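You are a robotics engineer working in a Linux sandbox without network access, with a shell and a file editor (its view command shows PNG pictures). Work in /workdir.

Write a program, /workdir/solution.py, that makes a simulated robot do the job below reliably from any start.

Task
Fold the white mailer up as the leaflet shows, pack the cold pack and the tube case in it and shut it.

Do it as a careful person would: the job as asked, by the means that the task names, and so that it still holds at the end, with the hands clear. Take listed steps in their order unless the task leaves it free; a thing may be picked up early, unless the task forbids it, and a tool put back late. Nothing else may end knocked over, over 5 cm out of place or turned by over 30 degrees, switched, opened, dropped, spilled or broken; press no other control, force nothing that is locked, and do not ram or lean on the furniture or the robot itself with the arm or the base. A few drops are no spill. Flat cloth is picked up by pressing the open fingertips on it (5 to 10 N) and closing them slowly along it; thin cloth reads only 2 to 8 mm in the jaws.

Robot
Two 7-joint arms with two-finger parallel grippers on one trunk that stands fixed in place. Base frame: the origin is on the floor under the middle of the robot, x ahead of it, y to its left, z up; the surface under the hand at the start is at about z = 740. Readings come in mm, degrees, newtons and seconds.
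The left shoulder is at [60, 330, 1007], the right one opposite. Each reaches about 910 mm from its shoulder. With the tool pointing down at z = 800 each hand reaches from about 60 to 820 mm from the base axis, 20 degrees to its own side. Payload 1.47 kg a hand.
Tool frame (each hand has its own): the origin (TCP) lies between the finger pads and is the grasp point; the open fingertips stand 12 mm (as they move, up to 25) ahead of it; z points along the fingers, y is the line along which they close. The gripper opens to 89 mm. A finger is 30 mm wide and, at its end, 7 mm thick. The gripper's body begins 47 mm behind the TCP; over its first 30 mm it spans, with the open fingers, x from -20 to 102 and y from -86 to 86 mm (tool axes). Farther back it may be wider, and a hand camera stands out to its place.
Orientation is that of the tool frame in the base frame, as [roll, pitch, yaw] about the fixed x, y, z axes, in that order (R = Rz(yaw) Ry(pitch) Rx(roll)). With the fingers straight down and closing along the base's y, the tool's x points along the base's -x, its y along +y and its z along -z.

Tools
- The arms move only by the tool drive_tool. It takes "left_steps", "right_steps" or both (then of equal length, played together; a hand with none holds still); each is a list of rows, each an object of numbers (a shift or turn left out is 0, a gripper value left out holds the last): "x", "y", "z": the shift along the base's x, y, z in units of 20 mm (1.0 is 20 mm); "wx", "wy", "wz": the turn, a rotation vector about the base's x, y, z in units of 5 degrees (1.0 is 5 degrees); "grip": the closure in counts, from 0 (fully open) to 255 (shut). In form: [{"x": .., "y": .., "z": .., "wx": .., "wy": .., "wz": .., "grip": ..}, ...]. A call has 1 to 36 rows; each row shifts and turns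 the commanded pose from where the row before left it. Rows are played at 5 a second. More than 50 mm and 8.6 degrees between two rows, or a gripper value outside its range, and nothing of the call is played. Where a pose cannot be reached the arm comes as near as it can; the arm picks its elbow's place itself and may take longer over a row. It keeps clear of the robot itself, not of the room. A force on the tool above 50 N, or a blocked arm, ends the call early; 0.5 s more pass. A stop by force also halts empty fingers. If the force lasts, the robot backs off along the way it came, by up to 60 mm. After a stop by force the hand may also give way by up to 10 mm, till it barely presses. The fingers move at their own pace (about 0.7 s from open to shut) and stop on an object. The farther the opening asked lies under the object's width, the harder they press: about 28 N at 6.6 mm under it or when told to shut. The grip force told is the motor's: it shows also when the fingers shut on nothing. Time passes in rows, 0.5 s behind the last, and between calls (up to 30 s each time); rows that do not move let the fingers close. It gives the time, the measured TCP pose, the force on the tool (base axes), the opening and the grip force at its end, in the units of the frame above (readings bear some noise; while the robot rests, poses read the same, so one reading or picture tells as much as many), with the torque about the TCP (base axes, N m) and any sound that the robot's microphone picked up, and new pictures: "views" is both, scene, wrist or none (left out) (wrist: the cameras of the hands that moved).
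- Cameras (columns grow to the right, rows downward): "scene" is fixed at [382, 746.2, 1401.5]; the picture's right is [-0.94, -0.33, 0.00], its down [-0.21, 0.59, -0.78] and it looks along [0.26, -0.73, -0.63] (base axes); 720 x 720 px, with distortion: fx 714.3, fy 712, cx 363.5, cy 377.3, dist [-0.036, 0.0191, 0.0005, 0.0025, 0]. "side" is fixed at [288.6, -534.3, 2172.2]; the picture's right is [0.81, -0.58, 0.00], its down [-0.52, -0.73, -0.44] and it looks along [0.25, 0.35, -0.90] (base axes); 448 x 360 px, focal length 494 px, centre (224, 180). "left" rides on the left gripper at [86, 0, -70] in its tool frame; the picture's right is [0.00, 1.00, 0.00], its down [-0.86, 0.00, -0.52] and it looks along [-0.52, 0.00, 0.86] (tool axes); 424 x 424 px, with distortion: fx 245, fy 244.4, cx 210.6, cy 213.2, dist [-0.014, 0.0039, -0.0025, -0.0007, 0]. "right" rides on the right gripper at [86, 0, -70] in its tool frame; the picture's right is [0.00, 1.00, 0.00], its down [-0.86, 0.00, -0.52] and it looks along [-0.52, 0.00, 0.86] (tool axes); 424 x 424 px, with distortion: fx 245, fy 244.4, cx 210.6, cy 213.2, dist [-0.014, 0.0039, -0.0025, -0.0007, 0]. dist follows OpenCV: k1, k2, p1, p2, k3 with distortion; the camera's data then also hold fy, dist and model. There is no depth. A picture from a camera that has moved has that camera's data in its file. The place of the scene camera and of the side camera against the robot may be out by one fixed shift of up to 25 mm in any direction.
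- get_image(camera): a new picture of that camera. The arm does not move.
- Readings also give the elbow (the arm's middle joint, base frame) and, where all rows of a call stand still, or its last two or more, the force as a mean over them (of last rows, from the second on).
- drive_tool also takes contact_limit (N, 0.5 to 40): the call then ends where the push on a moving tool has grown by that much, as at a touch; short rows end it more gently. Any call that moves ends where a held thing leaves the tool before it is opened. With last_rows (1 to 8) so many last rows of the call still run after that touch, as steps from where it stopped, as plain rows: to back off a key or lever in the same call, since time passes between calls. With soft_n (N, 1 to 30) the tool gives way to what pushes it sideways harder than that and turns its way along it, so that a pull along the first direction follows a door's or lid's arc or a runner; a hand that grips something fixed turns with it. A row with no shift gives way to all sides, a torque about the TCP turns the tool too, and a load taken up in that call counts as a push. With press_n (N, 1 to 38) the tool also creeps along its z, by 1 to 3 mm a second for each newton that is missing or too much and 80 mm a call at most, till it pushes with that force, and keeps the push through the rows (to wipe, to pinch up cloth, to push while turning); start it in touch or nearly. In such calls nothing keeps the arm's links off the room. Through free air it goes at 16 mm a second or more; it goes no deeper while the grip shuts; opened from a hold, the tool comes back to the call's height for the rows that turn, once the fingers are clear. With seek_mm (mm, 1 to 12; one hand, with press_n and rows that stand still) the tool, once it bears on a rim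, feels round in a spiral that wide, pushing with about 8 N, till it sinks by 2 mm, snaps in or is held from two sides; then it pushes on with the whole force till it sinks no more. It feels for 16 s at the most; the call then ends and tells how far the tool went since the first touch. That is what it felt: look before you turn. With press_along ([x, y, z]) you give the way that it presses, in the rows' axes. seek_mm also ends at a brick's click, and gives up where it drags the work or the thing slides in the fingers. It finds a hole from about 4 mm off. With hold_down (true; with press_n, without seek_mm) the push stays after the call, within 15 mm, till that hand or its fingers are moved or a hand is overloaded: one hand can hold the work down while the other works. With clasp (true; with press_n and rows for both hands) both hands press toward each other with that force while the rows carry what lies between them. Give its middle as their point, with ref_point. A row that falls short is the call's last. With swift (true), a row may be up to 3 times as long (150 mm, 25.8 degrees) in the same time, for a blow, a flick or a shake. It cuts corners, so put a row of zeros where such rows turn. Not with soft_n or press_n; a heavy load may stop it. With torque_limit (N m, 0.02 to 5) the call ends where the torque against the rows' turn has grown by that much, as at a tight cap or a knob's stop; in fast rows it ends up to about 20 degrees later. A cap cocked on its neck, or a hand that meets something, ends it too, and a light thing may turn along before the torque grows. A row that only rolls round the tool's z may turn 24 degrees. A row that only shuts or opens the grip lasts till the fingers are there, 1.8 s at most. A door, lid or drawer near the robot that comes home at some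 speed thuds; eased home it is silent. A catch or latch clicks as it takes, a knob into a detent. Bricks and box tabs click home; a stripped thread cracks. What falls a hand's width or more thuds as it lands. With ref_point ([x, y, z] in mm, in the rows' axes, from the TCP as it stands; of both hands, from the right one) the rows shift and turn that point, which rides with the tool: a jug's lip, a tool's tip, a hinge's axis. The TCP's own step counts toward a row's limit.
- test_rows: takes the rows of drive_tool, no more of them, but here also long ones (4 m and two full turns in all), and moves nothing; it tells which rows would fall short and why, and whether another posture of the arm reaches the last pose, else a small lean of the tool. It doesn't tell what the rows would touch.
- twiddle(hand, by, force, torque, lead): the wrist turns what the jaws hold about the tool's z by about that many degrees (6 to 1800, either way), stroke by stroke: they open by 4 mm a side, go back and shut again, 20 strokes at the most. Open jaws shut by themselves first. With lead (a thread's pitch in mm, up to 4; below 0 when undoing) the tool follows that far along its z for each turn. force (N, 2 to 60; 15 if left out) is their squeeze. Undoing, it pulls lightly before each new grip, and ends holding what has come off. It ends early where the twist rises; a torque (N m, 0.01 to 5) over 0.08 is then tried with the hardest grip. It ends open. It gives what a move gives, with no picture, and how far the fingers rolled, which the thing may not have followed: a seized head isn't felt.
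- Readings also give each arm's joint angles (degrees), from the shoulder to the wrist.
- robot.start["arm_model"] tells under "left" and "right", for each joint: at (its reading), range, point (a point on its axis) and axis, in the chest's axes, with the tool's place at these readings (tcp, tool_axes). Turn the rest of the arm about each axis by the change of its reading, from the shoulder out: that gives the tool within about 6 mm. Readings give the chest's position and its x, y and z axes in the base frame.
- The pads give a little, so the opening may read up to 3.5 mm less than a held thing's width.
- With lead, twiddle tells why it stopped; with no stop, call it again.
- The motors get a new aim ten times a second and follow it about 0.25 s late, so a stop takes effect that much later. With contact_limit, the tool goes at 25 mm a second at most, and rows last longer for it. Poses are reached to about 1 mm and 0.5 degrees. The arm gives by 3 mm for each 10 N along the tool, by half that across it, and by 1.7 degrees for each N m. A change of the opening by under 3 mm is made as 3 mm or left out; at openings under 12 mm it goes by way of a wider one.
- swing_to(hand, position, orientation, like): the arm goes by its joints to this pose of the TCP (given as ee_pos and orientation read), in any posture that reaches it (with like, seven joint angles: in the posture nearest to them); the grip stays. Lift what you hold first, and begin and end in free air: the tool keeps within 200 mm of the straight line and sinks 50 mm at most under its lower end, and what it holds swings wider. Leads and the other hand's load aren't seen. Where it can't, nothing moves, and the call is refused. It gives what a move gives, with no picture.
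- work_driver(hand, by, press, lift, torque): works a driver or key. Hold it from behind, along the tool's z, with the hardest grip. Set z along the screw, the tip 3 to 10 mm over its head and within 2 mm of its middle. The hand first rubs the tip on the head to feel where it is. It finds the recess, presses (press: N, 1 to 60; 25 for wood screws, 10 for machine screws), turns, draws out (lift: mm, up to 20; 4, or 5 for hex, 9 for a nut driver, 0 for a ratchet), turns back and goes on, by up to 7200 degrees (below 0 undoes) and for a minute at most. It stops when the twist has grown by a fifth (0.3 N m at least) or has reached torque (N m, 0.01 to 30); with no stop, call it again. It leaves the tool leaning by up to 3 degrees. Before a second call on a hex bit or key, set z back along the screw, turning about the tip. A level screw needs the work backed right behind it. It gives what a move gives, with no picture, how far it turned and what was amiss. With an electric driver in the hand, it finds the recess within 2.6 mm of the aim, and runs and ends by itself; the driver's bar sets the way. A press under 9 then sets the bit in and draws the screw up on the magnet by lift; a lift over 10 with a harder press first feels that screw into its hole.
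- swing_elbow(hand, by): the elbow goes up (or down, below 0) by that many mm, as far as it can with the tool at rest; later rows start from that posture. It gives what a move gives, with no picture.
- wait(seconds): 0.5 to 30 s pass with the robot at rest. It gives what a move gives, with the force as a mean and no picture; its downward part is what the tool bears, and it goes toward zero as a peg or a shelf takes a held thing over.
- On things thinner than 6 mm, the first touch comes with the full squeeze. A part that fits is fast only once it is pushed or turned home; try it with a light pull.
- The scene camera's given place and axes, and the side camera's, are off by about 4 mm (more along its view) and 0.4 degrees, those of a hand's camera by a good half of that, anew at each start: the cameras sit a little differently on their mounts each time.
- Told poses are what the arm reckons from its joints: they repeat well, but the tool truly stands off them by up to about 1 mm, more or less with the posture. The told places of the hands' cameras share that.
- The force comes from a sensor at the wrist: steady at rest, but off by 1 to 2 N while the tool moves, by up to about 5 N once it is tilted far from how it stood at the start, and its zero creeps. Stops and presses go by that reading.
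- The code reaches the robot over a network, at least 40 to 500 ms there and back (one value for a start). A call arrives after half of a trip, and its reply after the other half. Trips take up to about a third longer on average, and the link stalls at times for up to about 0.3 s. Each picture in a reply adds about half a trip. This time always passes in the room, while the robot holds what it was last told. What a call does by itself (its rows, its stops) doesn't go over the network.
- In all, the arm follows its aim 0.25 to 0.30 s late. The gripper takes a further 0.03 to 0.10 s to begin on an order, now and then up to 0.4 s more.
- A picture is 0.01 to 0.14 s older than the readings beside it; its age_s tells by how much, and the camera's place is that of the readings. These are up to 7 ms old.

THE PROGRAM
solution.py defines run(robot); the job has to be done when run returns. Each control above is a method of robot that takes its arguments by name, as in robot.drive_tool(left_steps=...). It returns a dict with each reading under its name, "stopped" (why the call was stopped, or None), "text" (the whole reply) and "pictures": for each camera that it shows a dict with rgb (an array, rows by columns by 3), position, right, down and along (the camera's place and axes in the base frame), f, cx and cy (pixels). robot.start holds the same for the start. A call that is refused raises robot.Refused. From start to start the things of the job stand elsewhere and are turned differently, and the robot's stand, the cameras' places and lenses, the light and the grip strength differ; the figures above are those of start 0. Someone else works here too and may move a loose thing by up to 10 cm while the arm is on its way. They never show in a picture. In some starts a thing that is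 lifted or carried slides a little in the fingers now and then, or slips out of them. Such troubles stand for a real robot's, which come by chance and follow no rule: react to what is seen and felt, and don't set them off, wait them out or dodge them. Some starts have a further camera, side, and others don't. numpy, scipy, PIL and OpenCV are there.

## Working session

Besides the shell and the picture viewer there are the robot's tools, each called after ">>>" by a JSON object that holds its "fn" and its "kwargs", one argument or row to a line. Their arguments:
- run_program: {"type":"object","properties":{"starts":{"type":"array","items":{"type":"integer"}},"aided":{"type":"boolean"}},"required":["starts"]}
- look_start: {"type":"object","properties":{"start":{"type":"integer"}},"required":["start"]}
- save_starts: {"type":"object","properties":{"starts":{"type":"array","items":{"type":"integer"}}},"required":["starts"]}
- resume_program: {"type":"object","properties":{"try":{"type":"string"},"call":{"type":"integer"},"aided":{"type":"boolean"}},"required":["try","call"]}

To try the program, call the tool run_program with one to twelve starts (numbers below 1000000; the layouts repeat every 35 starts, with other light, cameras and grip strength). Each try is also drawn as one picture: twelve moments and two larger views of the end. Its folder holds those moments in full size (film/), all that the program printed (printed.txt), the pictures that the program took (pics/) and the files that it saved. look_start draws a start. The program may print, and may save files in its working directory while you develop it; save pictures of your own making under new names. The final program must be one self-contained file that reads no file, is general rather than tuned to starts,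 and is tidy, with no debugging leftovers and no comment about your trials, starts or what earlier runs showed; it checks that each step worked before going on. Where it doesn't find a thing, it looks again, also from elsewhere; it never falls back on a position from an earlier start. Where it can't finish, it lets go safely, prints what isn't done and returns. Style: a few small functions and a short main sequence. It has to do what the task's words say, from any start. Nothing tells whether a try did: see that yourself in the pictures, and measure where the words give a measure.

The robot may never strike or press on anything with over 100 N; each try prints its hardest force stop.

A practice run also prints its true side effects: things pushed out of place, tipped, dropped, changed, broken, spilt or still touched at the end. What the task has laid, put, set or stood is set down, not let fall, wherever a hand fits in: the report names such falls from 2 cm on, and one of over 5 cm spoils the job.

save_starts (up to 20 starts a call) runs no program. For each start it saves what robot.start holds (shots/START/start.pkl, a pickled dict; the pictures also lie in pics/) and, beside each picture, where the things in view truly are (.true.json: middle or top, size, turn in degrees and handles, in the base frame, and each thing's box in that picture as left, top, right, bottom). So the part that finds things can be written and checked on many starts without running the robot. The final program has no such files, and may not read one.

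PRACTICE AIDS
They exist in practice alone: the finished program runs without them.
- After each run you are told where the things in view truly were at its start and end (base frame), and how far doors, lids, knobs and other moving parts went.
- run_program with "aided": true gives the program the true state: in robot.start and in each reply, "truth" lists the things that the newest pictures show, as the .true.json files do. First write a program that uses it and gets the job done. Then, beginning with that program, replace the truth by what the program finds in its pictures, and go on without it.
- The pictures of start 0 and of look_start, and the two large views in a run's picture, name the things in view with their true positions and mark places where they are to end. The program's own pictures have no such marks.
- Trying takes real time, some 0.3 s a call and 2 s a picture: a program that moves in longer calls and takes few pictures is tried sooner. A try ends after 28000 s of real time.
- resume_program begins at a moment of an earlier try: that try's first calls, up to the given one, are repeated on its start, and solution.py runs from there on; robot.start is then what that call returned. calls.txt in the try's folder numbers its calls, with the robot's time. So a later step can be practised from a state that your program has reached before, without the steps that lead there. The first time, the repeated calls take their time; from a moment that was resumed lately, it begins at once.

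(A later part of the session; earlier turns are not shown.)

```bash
    pictures = find_mailer(job)
    look(job)
    pictures += job.pictures
    values, _, _ = fit(model, [job.box.x, job.box.y, job.box.yaw] + [0] * 12,
                       [10, 10, 5] + 2 * [2, 2, 2, 0.25, 0.25, 0.25], pictures, (8, 4, 3, 3))
    job.box, job.edge, job.pictures = Frame(*values[:3]), table_edge(pictures), pictures
    job.lid_side = 1 if cos(job.box.yaw) > 0 else -1


def require_angle(job, name, low, high):
    require(low < job.angles[name] < high, f'the {name} stands at {job.angles[name]:.0f} degrees')


def require_raised(job, name):
    """The table has to show where the panel would be if it still stood out flat."""
    flat = slabs(job.box, {**job.angles, name: 0})[list(PANELS).index(name)]
    require(table_share(job.pictures, [flat], slabs(job.box, job.angles)) > 0.4, f'the {name} is not folded')


# ---------------------------------------------------------------- items

def grasp_axes(hand, item):
    camera = wrap(2 * (item.yaw * hand.side - 45)) / 2 + 45
    return hand.reaching(item.origin, tool(hand.side, camera=camera)), camera


def spot_item(job, name):
    """Finds an item in the last pictures, or else from high up."""
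    item = find_item(job.pictures, name, job.edge)
    for x in (560, 660, 440):
        item = item or find_item(overview(job, x), name, job.edge)
    require(item, f'the {name} is not to be seen')
    return item


def pick(job, hand, name, item):
    """Looks at the item from close by, grips it across its width and lifts it a little; returns where it lay."""
    width = ITEMS[name][1]
    R, camera = grasp_axes(hand, item)
    hand.swing(Pose(item(0, 0, 190), R), camera=camera)
    for _ in range(4):
        hand.go(Pose(item(0, 0, 110), grasp_axes(hand, item)[0], FULL_GAP), rows=4)
        last, item = item, find_item([hand.picture()], name, job.edge)
        require(item, f'the {name} is not where it was')
        if np.linalg.norm(item.origin - last.origin) < 15:
            break
    R = grasp_axes(hand, item)[0]
    grip = fingertips(item(0, 0, 8), R, width)._replace(gap=width + 24)
    hand.go(grip.moved(-R[:, 2] * 40))
    require(not hand.go(grip, step=5, contact_limit=10), f'the fingers meet something at the {name}')
    hand.set_gap(width - 8)
    require(abs(hand.read('grip_width') - width) < 4, f'the {name} is not in the jaws')
    hand.shift(Z * 16, step=8, carrying=True)
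    return item


def in_hand(hand, name):
    """The held item's middle and axes in the tool's frame, seen by the hand's own camera."""
    def placed(values):
        return vec(values[0], 0, values[1]), turn(Y, values[2])

    def model(values):
        middle, axes = placed(values)
        return block(hand.aim.tip + hand.aim.R @ middle, hand.aim.R @ axes, size)

    size = ITEMS[name]
    require(abs(hand.read('grip_width') - size[1]) < 4, f'the {name} has slipped out')
    values, _ = fit_item(hand.picture(), name, model, (0, 5 - size[2] / 2, 0), (12, 4, 8))
    return placed(values)


def holding_at(place, level, name, held, R):
    """The pose that has the held item flat at place, level above the table; R is the upright tool to turn from."""
    middle, axes = held
    R = R @ axes.T
    return Pose(place + Z * (level + ITEMS[name][2] / 2) - R @ middle, R)


def work_area(job):
    """The cells that the blank and the lowered hands will pass over."""
    frames = [job.box]
    while next_place(frames[-1], job) and len(frames) < 60:
        frames += frames[-1].toward(next_place(frames[-1], job), 4)
    bench = bench_place(job)
    area = np.zeros(GRID.shape[:2], np.uint8)
    for frame in frames:
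        paint(area, cells(np.concatenate(slabs(frame, {}))))
    for frame in frames[-1].toward(bench, 8):
        paint(area, cells(block(frame.origin, frame.R, (450, 130, 0))))
    paint(area, cells(block(bench(0, -25, 0), bench.R, (730, 50, 0))))
    paint(area, cells(block(bench.origin, bench.R, (460, 230, 0))))
    return area


def set_aside(job, name, side, survey_pictures):
    """Moves the item to the nearest free place on the table if it lies in the way of the folding."""
    hand, item = job.hands[side], spot_item(job, name)
    footprint = np.zeros(GRID.shape[:2], np.uint8)
    paint(footprint, cells(block(item.origin, item.R, ITEMS[name])))
    to_work = distance_transform_edt(work_area(job) == 0) * CELL
    if to_work[footprint > 0].min() > 25:
        return
    bare = np.max([p.from_above(p.table) for p in survey_pictures], 0) > 0.6
    to_rim = distance_transform_edt(bare | (cv2.dilate(footprint, np.ones((15, 15))) > 0)) * CELL
    reach = np.linalg.norm(GRID - hand.shoulder, axis=2)
    score = np.minimum(np.minimum(to_work - 30, to_rim - 10), 70) - 0.02 * np.linalg.norm(GRID - item.origin, axis=2)
    score[(reach < 280) | (reach > 695) | (GRID[..., 1] * side < 200)] = -np.inf
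    place = GRID[np.unravel_index(score.argmax(), score.shape)]
    job.pictures = []
    item = pick(job, hand, name, item)
    hand.shift(place - item.origin, step=25, carrying=True)
    upright = tool(side, camera=grasp_axes(hand, item)[1])
    hand.go(holding_at(place, -1, name, in_hand(hand, name), upright), step=4, contact_limit=5)
    hand.set_gap(ITEMS[name][1] + 20)
    hand.shift(Z * 110)
    job.pictures = [hand.picture()]
    parked = find_item(job.pictures, name, job.edge)
    require(parked and np.linalg.norm(parked.origin - place) < 25, f'the {name} is not where it was put')
    hand.shift(Z * 90)


# ---------------------------------------------------------------- laying the blank and raising its long walls

def next_place(box, job):
    """Where the next stroke is to take the blank, or None once it lies right.

    It is to lie with its lid to one side and a corner of its front wall and of its flap over the table's edge,
    so that a finger gets under them.
    """
    angle = wrap(90 - 87 * job.lid_side - box.yaw)
    shift = vec(job.edge + (45 if abs(angle) < 18 else 135) - box.x, -80 * job.lid_side - box.y)
    if abs(angle) < 2.5 and abs(shift[0]) < 6 and abs(shift[1]) < 25:
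        return None
    shift *= min(1, 60 / np.linalg.norm(shift))
    return Frame(box.x + shift[0], box.y + shift[1], box.yaw + np.clip(angle, -48, 48))


def bench_place(job):
    """Where the box stands for the rest of the work: the lid toward the robot, an end toward each hand."""
    return Frame(max(job.edge + 95, 460), 0, 90)


def stroke(job, goal):
    """Drags the blank toward goal under a fingertip of each hand; it follows by about six tenths."""
    box = job.box
    shift, angle = (goal.origin - box.origin) / 0.6, wrap(goal.yaw - box.yaw) / 0.55
    shares = np.linspace(0, 1, max(2, int(abs(angle) / 6) + 1) + 1)
    turns = [turn(Z, angle * (f - 0.5)) for f in shares]
    ways = {hand: np.array([box(0, 18, CARD) + shift * (f - 0.2) + Q @ Y * 95 * side for f, Q in zip(shares, turns)])
            for side, hand in job.hands.items()}
    inward = X * max(0, job.edge + 30 - min(way[:, 0].min() for way in ways.values()))
    paths = {hand: [resting(p, hand.reaching(p, Q @ tool(hand.side, 10))) for p, Q in zip(way + inward, turns)]
             for hand, way in ways.items()}
    drive({hand: [path[0].moved(Z * z) for z in (70, 9, 0)] for hand, path in paths.items()})
    press = dict(press_n=5, press_along=[0, 0, -1])
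    drive({hand: path[:1] for hand, path in paths.items()}, rows=4, **press)
    drive({hand: path[1:] for hand, path in paths.items()}, step=6, **press)
    drive({hand: [hand.aim.moved(Z * 70)] for hand in paths})
    for hand in paths:
        hand.resync()
    job.box = goal


def lay_blank(job):
    for hand in job.hands.values():
        hand.swing(viewpoint(job, hand), 10, 90)
    for _ in range(14):
        look(job, slack=30)
        goal = next_place(job.box, job)
        if goal is None:
            return
        stroke(job, goal)
    raise Trouble('the blank does not come to lie at the edge')


def behind_panel(box, crease, out, angle, length, lane):
    """The shut fingers, leaned outward, as they bear a panel of this length at angle; lane is along its crease."""
    def heading(a):
        return box.along(*out) * cos(a) + Z * sin(a)

    hinge = box(*(vec(*crease) + np.abs(out[::-1]) * lane), CARD / 2)
    panel, inward, body, back = heading(angle), heading(angle + 90), heading(50), heading(140)
    if angle < 50:
        tip = hinge + length * panel - 13 * back - 28 * body
    else:
        corners = [a * back + b * body for a, b in ((7, 0), (13, 8), (-7, 0), (-13, 8))]
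        tip = hinge + (length - 20) * panel - max(corners, key=lambda c: c @ inward)
    across = np.cross(Z, heading(0))
    return Pose(tip - inward * CARD / 2, pointing(-body, across * np.sign(across[0])), 0)


def sweep(box, crease, out, *keys):
    """The poses of behind_panel through keys of (angle, length, lane)."""
    filled = [vec(*keys[0])]
    for a, b in zip(np.array(keys), np.array(keys[1:])):
        filled += list(np.linspace(a, b, int(np.ceil(max(np.abs(b - a) / (5, 20, 20)))) + 1)[1:])
    return [behind_panel(box, crease, out, *key) for key in filled]


def pin_floor(hand, point, R):
    pose = resting(point, R)
    hand.go(pose.moved(Z * 90), pose.moved(Z * 10))
    hand.go(pose, step=5)
    hand.bear_down(20)


def lift_off(hand, height, back=0):
    hand.go(hand.aim.moved(Z * 15), hand.aim.moved(Z * height - hand.aim.R[:, 2] * back), step=15)
    hand.resync()


def overfold(job, hand, end, length, there, back):
    """Comes under a long wall's free edge beside the table, bends it far past upright and lets it take the set."""
    box, out = job.box, (0, end)
    lane = (job.edge - 28 - box(0, end * (54 + length), 0)[0]) / box.R[0, 0]
    require(abs(lane) < 95, 'the blank has moved off the edge')
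    poses = sweep(box, (0, 54 * end), out, (-5, length, lane), (there[0][0], length, lane), *there[1:])
    before = poses[0].moved(box.along(*out) * 40)
    hand.swing(before.moved(Z * 170), lean=40)
    hand.go(before)
    hand.go(*poses, step=20)
    job.robot.wait(seconds=30)
    poses = sweep(box, (0, 54 * end), out, there[-1], *back)
    hand.go(*poses, poses[-1].moved(box.along(*out) * 30), step=20)


def raise_back_wall(job):
    lay_blank(job)
    s = job.lid_side
    pusher, holder, lane = job.hands[s], job.hands[-s], -20 * s
    pin_floor(holder, job.box(-15 * s, -38, CARD), tool(-s, 50))
    look(job, [pusher])
    overfold(job, pusher, 1, 223, [(10,), (45, 223, lane), (100, 223, lane), (105, 72, lane), (145, 72, lane)],
             [(95, 72, lane), (95, 223, lane), (70, 223, lane)])
    lift_off(holder, 90, 60)
    job.expect('back wall', 79, 8)
    job.expect('lid', 0, 3)
    look(job)
    require_angle(job, 'back wall', 65, 100)


def raise_front_wall(job):
    s = job.lid_side
    pusher, holder, lane = job.hands[-s], job.hands[s], -30 * s
    holder.go(holder.aim.moved(Z * 90), Pose(job.box(15 * s, 8, 290), tool(s, 3), 0))
    pin_floor(holder, job.box(15 * s, 8, CARD), tool(s, 3))
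    look(job, [pusher])
    overfold(job, pusher, -1, 63, [(35,), (80, 63, lane), (144, 70, lane)], [(72, 63, lane)])
    lift_off(holder, 120)
    holder.shift(Z * 170)
    pusher.shift(Z * 80)
    holder.go(viewpoint(job, holder).moved(Z * 90))
    job.expect('front wall', 83, 6)
    look(job)
    require_angle(job, 'front wall', 68, 100)


# ---------------------------------------------------------------- holding the box by its front wall

def on_front_wall(box, side, v=-54, z=30, gap=0):
    return Pose(box(35 * side, v, z), box.tool(side, camera=90), gap)


def aside(box, side):
    return Pose(box(230 * side, -30, 150), box.tool(side, 40), 0)


def grip_front_wall(job, hand):
    box, s = job.box, hand.side
    v = -54 - 40 * cos(job.angles['front wall'])
    hand.go(on_front_wall(box, s, v, 85, 30), step=30)
    hand.go(on_front_wall(box, s, v, 30, 30), step=20)
    hand.go(on_front_wall(box, s), rows=7)
    job.holder = hand
    require(1.5 < hand.read('grip_width') < 5, 'the front wall is not in the jaws')
    job.expect('front wall', 90, 1)


def release_front_wall(job):
    hand, box = job.holder, job.box
    if hand:
        hand.set_gap(22)
        hand.shift(Z * 55, step=20)
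        hand.resync()
        hand.go(Pose(box(170 * hand.side, -75, 130), hand.aim.R))
        job.holder = None
        if job.folds['left outer wall'][0] == job.folds['right outer wall'][0] == 0:
            job.expect('front wall', 85, 5)


def hold_with(job, side):
    """Has that hand hold the box down by its front wall and the other one look at it."""
    hand = job.hands[side]
    if job.holder is not hand:
        release_front_wall(job)
        look(job)
        hand.go(Pose(job.box(170 * side, -75, 130), job.box.tool(side, camera=90)))
        grip_front_wall(job, hand)
        hand.bear_down(10)
        look(job, slack=4)
    return job.hands[-side]


def turn_to_bench(job):
    s, bench = job.lid_side, bench_place(job)
    hand, other = job.hands[s], job.hands[-s]
    other.go(aside(bench, -s).moved(vec(0, -120 * s, 50)))
    hand.go(hand.aim.moved(Z * 90), on_front_wall(job.box, s, -70, 290))
    hand.go(on_front_wall(job.box, s, -70, 130))
    grip_front_wall(job, hand)
    way = job.box.toward(bench, int(abs(wrap(bench.yaw - job.box.yaw)) / 5) + 2)
    hand.go(*[on_front_wall(frame, s, z=36) for frame in way], on_front_wall(bench, s))
    hand.bear_down(10)
    job.box = bench
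    look(job, slack=6)


# ---------------------------------------------------------------- ears, side walls and lid

def tip_path(box, side, lean, *points):
    return [Pose(box(side * u, v, z), box.tool(side, lean), 0) for u, v, z in points]


def fold_ears(job, side):
    """Sweeps both ears of one end in and far past square, so that they spring back to square."""
    hand = hold_with(job, -side)
    box = job.box
    front = (124, -82), (122, -65), (116, -46), (95, -30), (74, -8), (56, -22), (54, -25)
    back = (124, 95), (122, 70), (116, 50), (95, 32), (74, 10), (56, 24), (54, 30)
    hand.go(aside(box, side))
    for end, keys in ((-1, front), (1, back)):
        poses = tip_path(box, side, 55, *[(u, v, 16) for u, v in keys])
        hand.go(*tip_path(box, side, 55, (135, keys[0][1] + 8 * end, 100)), poses[0])
        hand.go(*poses[1:], step=10)
        job.robot.wait(seconds=1)
        hand.go(*tip_path(box, side, 55, (60, 5 * end, 25), (130, 0, 110)), step=20)
    hand.go(aside(box, side))
    ears = [f'{hand.name} front ear', f'{hand.name} back ear']
    for ear in ears:
        job.expect(ear, 85, 6)
    look(job, back=0, slack=4)
    for ear in ears:
        require_raised(job, ear)


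def straighten_back_wall(job, hand):
    """The wall top only passes over the back ear while the back wall is nearly upright."""
    box, s = job.box, hand.side
    hand.go(aside(box, s), *tip_path(box, s, 55, (165, 125, 110), (150, 125, 60), (70, 115, 30)))
    hand.go(*tip_path(box, s, 55, (70, 68, 30)), step=8)
    job.robot.wait(seconds=10)
    hand.go(*tip_path(box, s, 55, (70, 110, 30), (150, 120, 60), (200, 60, 110)), step=15)
    job.expect('back wall', 82, 5)
    look(job, slack=4)


def over_side_wall(box, side, u, z, rise, gap):
    """The pose with the inner jaw's tip at u, z and the body rising outward at that angle."""
    across = box.along(-side * sin(rise), 0, cos(rise))
    return fingertips(box(side * u, -5, z) - across * gap / 2, box.tool(side, 90 - rise), gap)


def seat_tabs(hand, box, clicks):
    """Pinches the double wall low down and draws it toward the floor till both tabs have clicked."""
    pinch = (62, 22, 90, 34), (72, 20, 90, 24), (79, 21, 90, 17), (85, 23, 90, 10)
    for _ in range(3):
        hand.go(*[over_side_wall(box, hand.side, *key) for key in pinch], step=6, rows=3)
        hand.set_gap(0)
        for _ in range(4):
            if hand.clicks < clicks + 2:
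                hand.shift(-4 * Z, rows=3)
        hand.set_gap(35)
        if hand.clicks >= clicks + 2:
            return True
    return False


def roll_side_wall(job, side):
    """Lifts the box to get a finger under one end, sweeps the outer wall up and rolls the inner wall over it."""
    hand = hold_with(job, -side)
    if not job.folds[f'{SIDES[-side]} outer wall'][0]:
        straighten_back_wall(job, hand)
    box, holder, clicks = job.box, job.holder, hand.clicks
    poses = sweep(box, (side * 93.2, 0), (side, 0), (18, 129, -25), (60, 129, -20), (90, 125, -5))
    before = poses[0].moved(box.along(45 * side, 0))
    hand.go(before.moved(Z * 90), before)
    holder.go(on_front_wall(box, -side, z=85), step=15)
    hand.go(poses[0], step=15)
    holder.go(on_front_wall(box, -side), step=15)
    holder.bear_down(10)
    hand.go(*poses, step=20)
    over = (73, 91, 60, 20), (56, 81, 68, 48), (53, 68, 72, 48), (53, 50, 78, 45), (54, 34, 85, 43)
    hand.go(*[over_side_wall(box, side, *key) for key in over], step=6, rows=3)
    seated = seat_tabs(hand, box, clicks)
    hand.shift(Z * 90)
    hand.go(aside(box, side))
    require(seated, f'the {hand.name} tabs have not clicked')
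    for part, angle in (('outer wall', 90), ('wall top', 80), ('inner wall', 99), ('front ear', 90), ('back ear', 90)):
        job.expect(f'{hand.name} {part}', angle, 0.5)
    job.expect('back wall', 89, 1.5)
    look(job, slack=4)


def fold_flap(job, side):
    """Grips the tuck flap from the side and turns it so far that it keeps enough spring to hold the lid shut."""
    def grip(angle, u, gap):
        flap = box.along(0, -sin(angle), cos(angle))
        return fingertips(box(side * u, 57, 169) + 36 * flap, pointing(box.along(-side, 0), flap), gap)

    hand = hold_with(job, -side)
    box = job.box
    hand.go(aside(box, side).moved(Z * 50), grip(0, 165, 45), grip(0, 60, 45), step=30)
    hand.go(grip(0, 60, 0), rows=6)
    require(1.5 < hand.read('grip_width') < 5, 'the flap is not in the jaws')
    hand.go(*[grip(angle, 60, 0) for angle in np.linspace(0, 120, 16)])
    hand.go(*[grip(angle, 60, 0) for angle in np.linspace(120, 70, 8)])
    hand.go(grip(70, 60, 25), rows=3)
    hand.go(grip(70, 180, 25), aside(box, side))
    job.expect('flap', 58, 8)
    look(job, back=90, slack=4)
    require_angle(job, 'flap', 40, 80)


def fold_wing(job, side, lean_lid=False):
    """Sweeps a lid wing flat onto the lid, so that it springs back to square.

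    With lean_lid the push goes on and leaves the lid leaning back, out of the way of the packing hand.
    """
    def leaning(angle):
        return 34, 39 + 58 * sin(angle) - 6 * cos(angle), 75 + 58 * cos(angle) + 6 * sin(angle)

    hand = hold_with(job, -side)
    box = job.box
    keys = (118, 70), (112, 48), (90, 28), (66, 10), (44, 24), (34, 42)
    hand.go(aside(box, side), *tip_path(box, side, 80, (175, 30, 135), (165, 105, 122), (122, 100, 122)))
    hand.go(*tip_path(box, side, 80, *[(u, v, 122) for u, v in keys]), step=10)
    if lean_lid:
        hand.go(*tip_path(box, side, 80, *map(leaning, (12, 24, 36, 48, 58, 68, 74, 74, 74, 56, 38, 20))))
        job.expect('lid', -28, 8)
    hand.go(*tip_path(box, side, 80, (40, 0, 126), (160, -10, 135)), step=20)
    job.expect(f'{hand.name} wing', 94, 6)
    hand.go(aside(box, side))
    look(job, back=90, slack=4)
    require_angle(job, f'{hand.name} wing', 80, 110)
    if lean_lid:
        require_angle(job, 'lid', -45, -15)


# ---------------------------------------------------------------- packing and shutting

def pack(job, name, side, level):
    """Sets the item down in the middle of the box, on what lies there up to level."""
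    hand, width = job.hands[side], ITEMS[name][1]
    release_front_wall(job)
    look(job)
    pick(job, hand, name, spot_item(job, name))
    R = job.box.tool(side, camera=90)
    hand.go(Pose(job.box(230 * side, -50, hand.aim.tip[2] - TABLE), R), step=25, carrying=True)
    held = in_hand(hand, name)
    look(job, [job.hands[-side]])
    box = job.box
    R = box.tool(side, camera=90)
    way = (230 * side, -50, 82), (0, -50, 82), (0, -4, 78), (0, -3, 45)
    hand.go(*[holding_at(box(u, v, 0), z, name, held, R) for u, v, z in way], step=25, carrying=True)
    if hand.go(holding_at(box(0, -3, 0), level, name, held, R), step=4, contact_limit=3, carrying=True):
        hand.shift(Z * 2)
    hand.set_gap(width + 4)
    hand.go(Pose(box(0, -4, 85), R), Pose(box(0, -50, 95), R), Pose(box(170 * side, -65, 130), R), step=20)
    look(job)
    hand.go(Pose(box(0, -50, 230), R, FULL_GAP))
    job.pictures = [hand.picture()]
    item = find_item(job.pictures, name, job.edge, level)
    require(item, f'the {name} is not in the box')
    u, v, _ = job.box.local(item.origin)
    require(abs(u) < 14 and abs(v) < 18 and abs(sin(item.yaw - job.box.yaw)) < 0.25, f'the {name} lies askew')
    hand.go(viewpoint(job, hand))


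def on_lid(angle, along, off=0):
    """v and z of a point on a panel that starts at the origin and leans forward from upright by angle."""
    return along * vec(-sin(angle), cos(angle)) + off * vec(cos(angle), sin(angle))


def astride(box, side, lid, flap, along, tilt=0, spare=0):
    """Open jaws over the flap's crease: one holds the lid at its angle, the other the flap at its own."""
    front = on_lid(lid, 104.7) + on_lid(lid + flap, along, CARD / 2)
    gap = (CARD / 2 - front @ on_lid(lid, 0, 1)) / cos(lid - tilt) + spare
    v, z = vec(54, 64.3) + front + on_lid(tilt, 0, gap / 2)
    return fingertips(box(10 * side, v, z), box.tool(side, ahead=tilt, camera=90), gap)


def pressing_lid(box, side, lid, along, gap=50):
    v, z = vec(54 - gap / 2, 64.3) + on_lid(lid, along, CARD / 2)
    return fingertips(box(10 * side, v, z), box.tool(side, camera=90), gap)


def shut_lid(job):
    """One hand holds the box by a side wall; the other keeps the flap bent in and brings the lid down."""
    holder, hand = job.hands[1], job.hands[-1]
    look(job, back=90)
    box, rest = job.box, job.angles['lid']
    R = box.tool(1, 12, camera=90)
    rim = fingertips(box(88.5, 0, 67) + 15 * R[:, 0], R, 40)
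    holder.go(rim.moved(box.along(60, -25, 40)), rim.moved(box.along(0, -10, 14)), rim.moved(Z * 7), step=25)
    holder.go(rim, step=4)
    holder.bear_down(16)
    above = astride(box, -1, rest, 35, 48, rest, 14)
    hand.go(hand.aim.moved(Z * 80), above.moved(Z * 50), above)
    keys = [(rest, 58, 44, rest, 12), (rest, 80, 42, rest, 10), (rest, 100, 41, rest + 4, 8),
            (rest, 112, 40, 0.6 * rest, 3), (rest / 2, 112, 40, rest / 3), (0, 112, 40), (15, 112, 39),
            (30, 112, 38), (45, 113, 32)]
    hand.go(*[astride(box, -1, *key) for key in keys], step=5, rows=3)
    keys = (50, 54), (56, 52), (62, 52), (68, 52), (73, 56), (78, 66), (83, 78), (87, 88), (90, 92), (93, 92)
    hand.go(*[pressing_lid(box, -1, *key) for key in keys], step=5, rows=3)
    hand.shift(Z * 60, step=15)
    lift_off(holder, 60)
    job.expect('lid', 90, 10)
    job.expect('flap', 90, 3)
    look(job)
    require_angle(job, 'lid', 84, 98)


# ---------------------------------------------------------------- main sequence

def let_go(job):
    """Opens the hands and draws them back from whatever they touch."""
    job.holder = None
    for hand in job.hands.values():
        hand.reply = job.robot.wait(seconds=0.5)
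        hand.resync()
        hand.set_gap(min(hand.read('grip_width') + 14, FULL_GAP))
        hand.shift(-hand.aim.R[:, 2] * 60, step=15)
        hand.shift(Z * max(0, TABLE + 240 - hand.aim.tip[2]))


def attempt(job, step, *args):
    """Does a step; after trouble it lets go, finds the mailer again and starts the step over."""
    for tries_left in (2, 1, 0):
        folds = dict(job.folds)
        try:
            return step(job, *args)
        except Trouble as trouble:
            print(f'{step.__name__}: {trouble}')
            let_go(job)
            require(tries_left, step.__name__.replace('_', ' '))
            job.folds = folds
            find_mailer(job)


def steps(job):
    s, pictures = job.lid_side, job.pictures
    return [
        (set_aside, 'cold pack', 1, pictures), (set_aside, 'tube case', -1, pictures),
        (raise_back_wall,), (raise_front_wall,), (turn_to_bench,),
        (fold_ears, -s), (fold_ears, s),
        (roll_side_wall, s), (roll_side_wall, -s),
        (fold_flap, -s), (fold_wing, -s), (fold_wing, s, True),
        (pack, 'cold pack', 1, CARD), (pack, 'tube case', -1, CARD + ITEMS['cold pack'][2]),
        (shut_lid,),
    ]


def run(robot):
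    job = Job(robot)
    try:
        attempt(job, survey)
        for step in steps(job):
            attempt(job, *step)
        print('The mailer is folded, packed and shut.')
    except Trouble as trouble:
        print(f'Not done, from this step on: {trouble}')
EOF
cat > w/dev.py <<'EOF'


# ================================================================ DEV HARNESS
import pickle, sys, traceback, builtins
np.set_printoptions(precision=1, suppress=True, linewidth=200)
LOG = []
def log(*a):
    LOG.append(' '.join(map(str, a)))
    with open('log.txt', 'a') as f: f.write(LOG[-1] + '\n')
class Count:
    def __init__(s, r, n=0): s._r = r; s.n = n; s.start = r.start; s.Refused = r.Refused; s.T = {}; s.t = r.start['time_s']
    def __getattr__(s, k):
        def f(**a):
            s.n += 1; r = getattr(s._r, k)(**a); s.t = r.get('time_s', s.t)
            for t in r.get('truth') or []: s.T[t['name'].replace('white mailer ', '')] = t
            if k != 'get_image' and 'left_ft_force' in r:
                log('   #%d %s t%.0f' % (s.n, k[:5], s.t), *[f"{h[0]} {np.array(r[h+'_ee_pos']).round().astype(int)} F{np.array(r[h+'_ft_force'])} w{r[h+'_grip_width']} J{np.round(r[h+'_joint angles']).astype(int)}" for h in ('left', 'right') if h + '_steps' in a or a.get('hand') == h or k == 'wait'], r['stopped'] or '', *re.findall(r'heard:.*', r['text']))
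            return r
        return f
AB = lambda n: ''.join(w[0] for w in n.split()).upper() if n not in ('lid', 'flap', 'tuck flap') else n[-4:].upper()
def truth_name(n):
    n = n.replace('left', 'R_').replace('right', 'left').replace('R_', 'right').replace('wing', 'lid wing')
    return 'tuck flap' if n == 'flap' else n
_fit, _fit_mailer = fit, fit_mailer
def fit(*a, **k):
    fit.last = r = _fit(*a, **k); return r
SEEN = []
def fit_mailer(job, pictures, slack=15):
    before = dict(box=(job.box.x, job.box.y, job.box.yaw), folds=dict(job.folds), slack=slack, call=job.robot.n, edge=job.edge)
    good = _fit_mailer(job, pictures, slack); v, d, n = fit.last; T = job.robot.T; m = T.get('white mailer')
    err = np.round([v[0] - m['centre'][0], v[1] - m['centre'][1], wrap(v[2] - m['yaw'])], 1) if m else ''
    ang = ' '.join(f"{AB(k)}={a:.0f}" + (f"/{T[truth_name(k)]['now']:.0f}" if truth_name(k) in T else '') for k, a in job.angles.items() if abs(a) > 3 and job.folds[k][1] > 0.6 or abs(T.get(truth_name(k), {}).get('now', a) - a) > 4)
    log('  fit #%d' % job.robot.n, 'ok' if good else 'BAD', v[:3], 'moved', v[:3] - before['box'], 'err', err, 'sd', d[:3], 'n', n, 'sh %.3f' % table_share(pictures, slabs(Frame(*v[:3]), job.angles)), ang)
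    before.update(truth=dict(T), pics=[p.raw for p in pictures]); job.robot.T = {}
    pickle.dump(before, open('fit%03d_%d.pkl' % (job.robot.n, slack), 'wb'))
    return good
_pinit = Picture.__init__
def _init(s, camera, data, error): _pinit(s, camera, data, error); s.raw = camera, data, error.copy()
Picture.__init__ = _init
_find_item = find_item
def find_item(pictures, name, edge, level=0):
    r = _find_item(pictures, name, edge, level); t = JOB.robot.T.get(name)
    log('  item', name, r and vec(r.x, r.y, r.yaw), t and (t['centre'], t['yaw'], t['tilt'])); return r
_in_hand = in_hand
def in_hand(hand, name):
    r = _in_hand(hand, name); t = JOB.robot.T.get(name)
    log('  in hand', fit.last[0], 'est', hand.aim.tip + hand.aim.R @ r[0], t and (t['centre'], t['yaw'], t['tilt'])); return r
def state(job):
    r = lambda a: np.round(np.array(a, float), 2).tolist()
    return repr(dict(box=r([job.box.x, job.box.y, job.box.yaw]), edge=r(job.edge), lid_side=job.lid_side, holder=job.holder and job.holder.side, folds={k: v for k, v in job.folds.items() if v != (0, 1)}, angles={k: round(float(v), 1) for k, v in job.angles.items() if abs(v) > 2}, err={s: r(h.camera_error) for s, h in job.hands.items()}, aim={s: [r(h.aim.tip), r(to_rotvec(h.aim.R))] for s, h in job.hands.items()}, n=job.robot.n))
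def restore(job, S):
    job.box = Frame(*S['box']); job.edge = S['edge']; job.lid_side = S['lid_side']; job.holder = S['holder'] and job.hands[S['holder']]
    job.folds.update(S['folds']); job.angles.update(S['angles']); job.robot.n = S['n']
    for s, h in job.hands.items():
        h.camera_error[:] = S['err'][s]; h.aim = Pose(vec(*S['aim'][s][0]), from_rotvec(S['aim'][s][1]))
def run(robot):
    global JOB
    JOB = job = Job(Count(robot))
    try:
        if RESUME: restore(job, RESUME)
        else:
            attempt(job, survey); log('survey', vec(job.box.x, job.box.y, job.box.yaw), 'edge %.1f' % job.edge, 's', job.lid_side, [h.camera_error for h in job.hands.values()])
        for k, step in enumerate(steps(job)):
            if k < FIRST or k > LAST: continue
            log('STATE', k, state(job)); log('STEP', k, step[0].__name__, 'call', job.robot.n, 't', job.robot.t)
            if RETRY: attempt(job, *step)
            else: step[0](job, *step[1:])
        log('STATE', LAST + 1, state(job)); print('done; calls', job.robot.n)
    except Exception as e:
        log('FAIL', traceback.format_exc()); print('FAIL', [l for l in LOG if l.startswith('STEP')][-1:], repr(e)[:300], '|', traceback.format_exc().split('\n')[-6][:100].strip())
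        for c in ('scene', 'left', 'right'): job.robot.get_image(camera=c)
        log('truth', {AB(k): t.get('now') for k, t in job.robot.T.items()})
EOF
cat > w/build.sh <<'EOF'
#!/bin/bash
# build.sh FIRST LAST RETRY [run]  -> solution.py (dev build); with run: resume state of step FIRST from that run
cd /workdir; R=None
if [ -n "$4" ]; then R=$(grep -h "^STATE $1 " $(find runs/$4 -name log.txt) | tail -1 | cut -d' ' -f3-); echo "$R" | grep -o "'n': [0-9]*"; fi
cat w/sol.py w/dev.py > solution.py; echo "FIRST, LAST, RETRY, RESUME = $1, $2, $3, $R" >> solution.py
[ -f w/extra.py ] && cat w/extra.py >> solution.py; python3 -m pyflakes solution.py 2>/dev/null | grep -v "redefinition\|imported but" ; python3 -c "import solution"
EOF
chmod +x w/build.sh; w/build.sh 0 14 False
cat > w/t4.py <<'EOF'
import sys,time; sys.path.insert(0,'w')
import geo
from sol import *
np.set_printoptions(precision=1,suppress=True,linewidth=200)
for i in range(0,35):
    s=geo.load(i); T=geo.truth(i); m=T['white mailer']
    ps=[Picture(c,s['pictures'][c],np.zeros(6)) for c in ('left','right')]; t0=time.time()
    b=search(ps,Frame(560,0,0),{},range(0,360,4)); t1=time.time()
    try: e=table_edge(ps)
    except Exception as x: e=300
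    o=[]
    for n in ITEMS:
        try: f=find_item(ps,n,e)
        except Trouble as x: f=None
        o.append(f and vec(f.x-T[n]['centre'][0],f.y-T[n]['centre'][1],wrap(2*(f.yaw-T[n]['yaw']))/2))
    print(i,vec(b.x-m['centre'][0],b.y-m['centre'][1],wrap(b.yaw-m['yaw'])),'%.1f'%e,*o,'%.1f %.1f'%(t1-t0,time.time()-t1))
EOF
python3 w/t4.py
```

```text
0 [-3.  1.  1.] 439.5 [ 0.5 -6.1 -1.6] [-0.3 -4.8 -1.9] 0.9 0.1
1 [-3. -3.  2.] 391.6 [-0.8 -7.2 -1.2] [0.9 1.9 1.1] 0.9 0.1
2 [ 0.  0. -2.] 394.4 [ 7.7 -2.1  0.3] [-6.8 -4.   0.4] 0.9 0.1
3 [-267.  662. -105.] 390.0 [-29.9 -11.5  26.4] [-13.  -10.2   1.5] 0.9 0.1
4 [-2. -1.  0.] 294.7 [ 5.3 -5.9  1.1] [ 0.9 -1.2 -0.4] 0.9 0.1
5 [ 2. -1.  1.] 391.4 [ 5.8  6.6 -2.1] [  4.  -37.7 -88.8] 0.9 0.1
6 [ 76. 791. 178.] 485.0 None [  9.5 -32.7  31.8] 0.9 0.1
7 [-2.  1.  0.] 387.0 [ 2.1 -3.9 -0.5] [-1.4  1.7 -1.9] 0.8 0.1
8 [ 1. -2. -1.] 292.5 [ 2.7  9.2 -1.4] [-1.  -4.2 -0.6] 0.8 0.1
9 [-3.  0. -1.] 291.4 [-0.4  3.6 -1.4] [-3.8 -0.2  0.6] 0.9 0.1
10 [-3.  5. -1.] 390.7 [ 0.5 -2.5  0.7] [2.6 1.1 1. ] 0.8 0.1
11 [-5. -1.  0.] 437.3 [-4.4  5.6 -4. ] [-13.2  -3.5  21.3] 0.9 0.1
12 [-3.  2.  1.] 389.6 [-2.8 -4.2 -0.8] [ 3.5 21.5  0.8] 0.9 0.1
13 [-4. -2. -1.] 436.4 None [-4.   1.8  1.3] 0.9 0.1
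14 [0. 0. 1.] 343.4 [ 2.9 -1.9 -0.3] [-1.3 -2.8 -0.3] 0.9 0.1
15 [ 1. -3.  1.] 394.2 [ 5.1 -8.1  0.3] [-0.1  4.7 -0.4] 0.9 0.1
16 [0. 0. 1.] 438.2 [-1.2  0.8 -4.4] [0.7 0.2 2.3] 0.9 0.1
17 [-1.  4. -2.] 436.7 [-5.5 -2.5  0.6] [-2.8  5.4  2.8] 0.9 0.1
18 [ 2. -4.  1.] 298.0 [ 2.4 -0.6  0.1] [2.9 0.9 1.5] 0.9 0.1
19 [ 4. -1.  2.] 295.4 [ 2.5 -3.2 -0.9] [-0.6  6.   5.4] 0.9 0.1
20 [5. 1. 2.] 344.9 None [ 2.   0.4 -0.6] 0.9 0.1
21 [-3. -1.  1.] 389.8 [ 0.6 -3.9  0.3] [-5.5 -2.5 -1.6] 0.9 0.1
22 [1. 0. 2.] 292.1 [ 5.6 -5.1 -0. ] [-0.9  1.9 -1.3] 0.9 0.1
23 [ 3.  0. -2.] 411.9 [ 2.7  8.5 -0.4] [-1.7  0.6  0.3] 0.9 0.1
24 [-4. -2. -1.] 443.0 [-14.5   6.2  -0.9] [-2.8  0.9 -0.1] 0.9 0.1
25 [-1.  0. -1.] 344.3 [ 0.8 -2.   1.8] [0.4 2.4 0.2] 0.9 0.1
26 [-1.  0.  1.] 343.5 [ 6.8  4.4 -1. ] [-1.7  2.2 -0.4] 0.9 0.1
27 [ 1. -1. -1.] 292.4 [-2.6 -6.   1.8] [0.2 1.1 0.9] 0.9 0.1
28 [-2.  3. -2.] 291.5 [ 4.7 -4.7  0.6] [-0.5  1.3 -2. ] 0.9 0.1
29 [1. 0. 2.] 389.7 [ 7.9 -6.3 -2.9] [-7.3 -8.  -3.2] 0.9 0.1
30 [-317.  618.  -77.] 386.3 None None 0.9 0.1
31 [ 1. -1.  1.] 343.7 [-1.5 -1.6  0.7] [ 0.2 -0.6  0.3] 0.9 0.1
32 [ 3. -3. -1.] 445.8 [ 4.3 -3.9 -1.9] None 0.9 0.1
33 [-4.  7. -2.] 339.0 [-2.3 -1.   0.4] [-2.2  2.8  0.9] 0.9 0.1
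34 [ 2. -3. -1.] 346.4 [ 4.9 -6.4 -0.3] [ 2.2 -0.8 -0.3] 0.9 0.1
```

```bash
cd /workdir && ls && ls w && wc -l w/sol.py w/dev.py && cat w/build.sh
```

```text
pics
runs
shots
solution.py
start0
w
a.png
avg.npy
build.sh
dev.py
geo.py
grip.py
kin.py
lib0.py
lib1.py
m.png
mont.py
o2.py
ortho1.py
sol.py
summ.py
t1.py
t2.py
t3.py
t4.py
vis.py
 1111 w/sol.py
   72 w/dev.py
 1183 total
#!/bin/bash
# build.sh FIRST LAST RETRY [run]  -> solution.py (dev build); with run: resume state of step FIRST from that run
cd /workdir; R=None
if [ -n "$4" ]; then R=$(grep -h "^STATE $1 " $(find runs/$4 -name log.txt) | tail -1 | cut -d' ' -f3-); echo "$R" | grep -o "'n': [0-9]*"; fi
cat w/sol.py w/dev.py > solution.py; echo "FIRST, LAST, RETRY, RESUME = $1, $2, $3, $R" >> solution.py
[ -f w/extra.py ] && cat w/extra.py >> solution.py; python3 -m pyflakes solution.py 2>/dev/null | grep -v "redefinition\|imported but" ; python3 -c "import solution"
```

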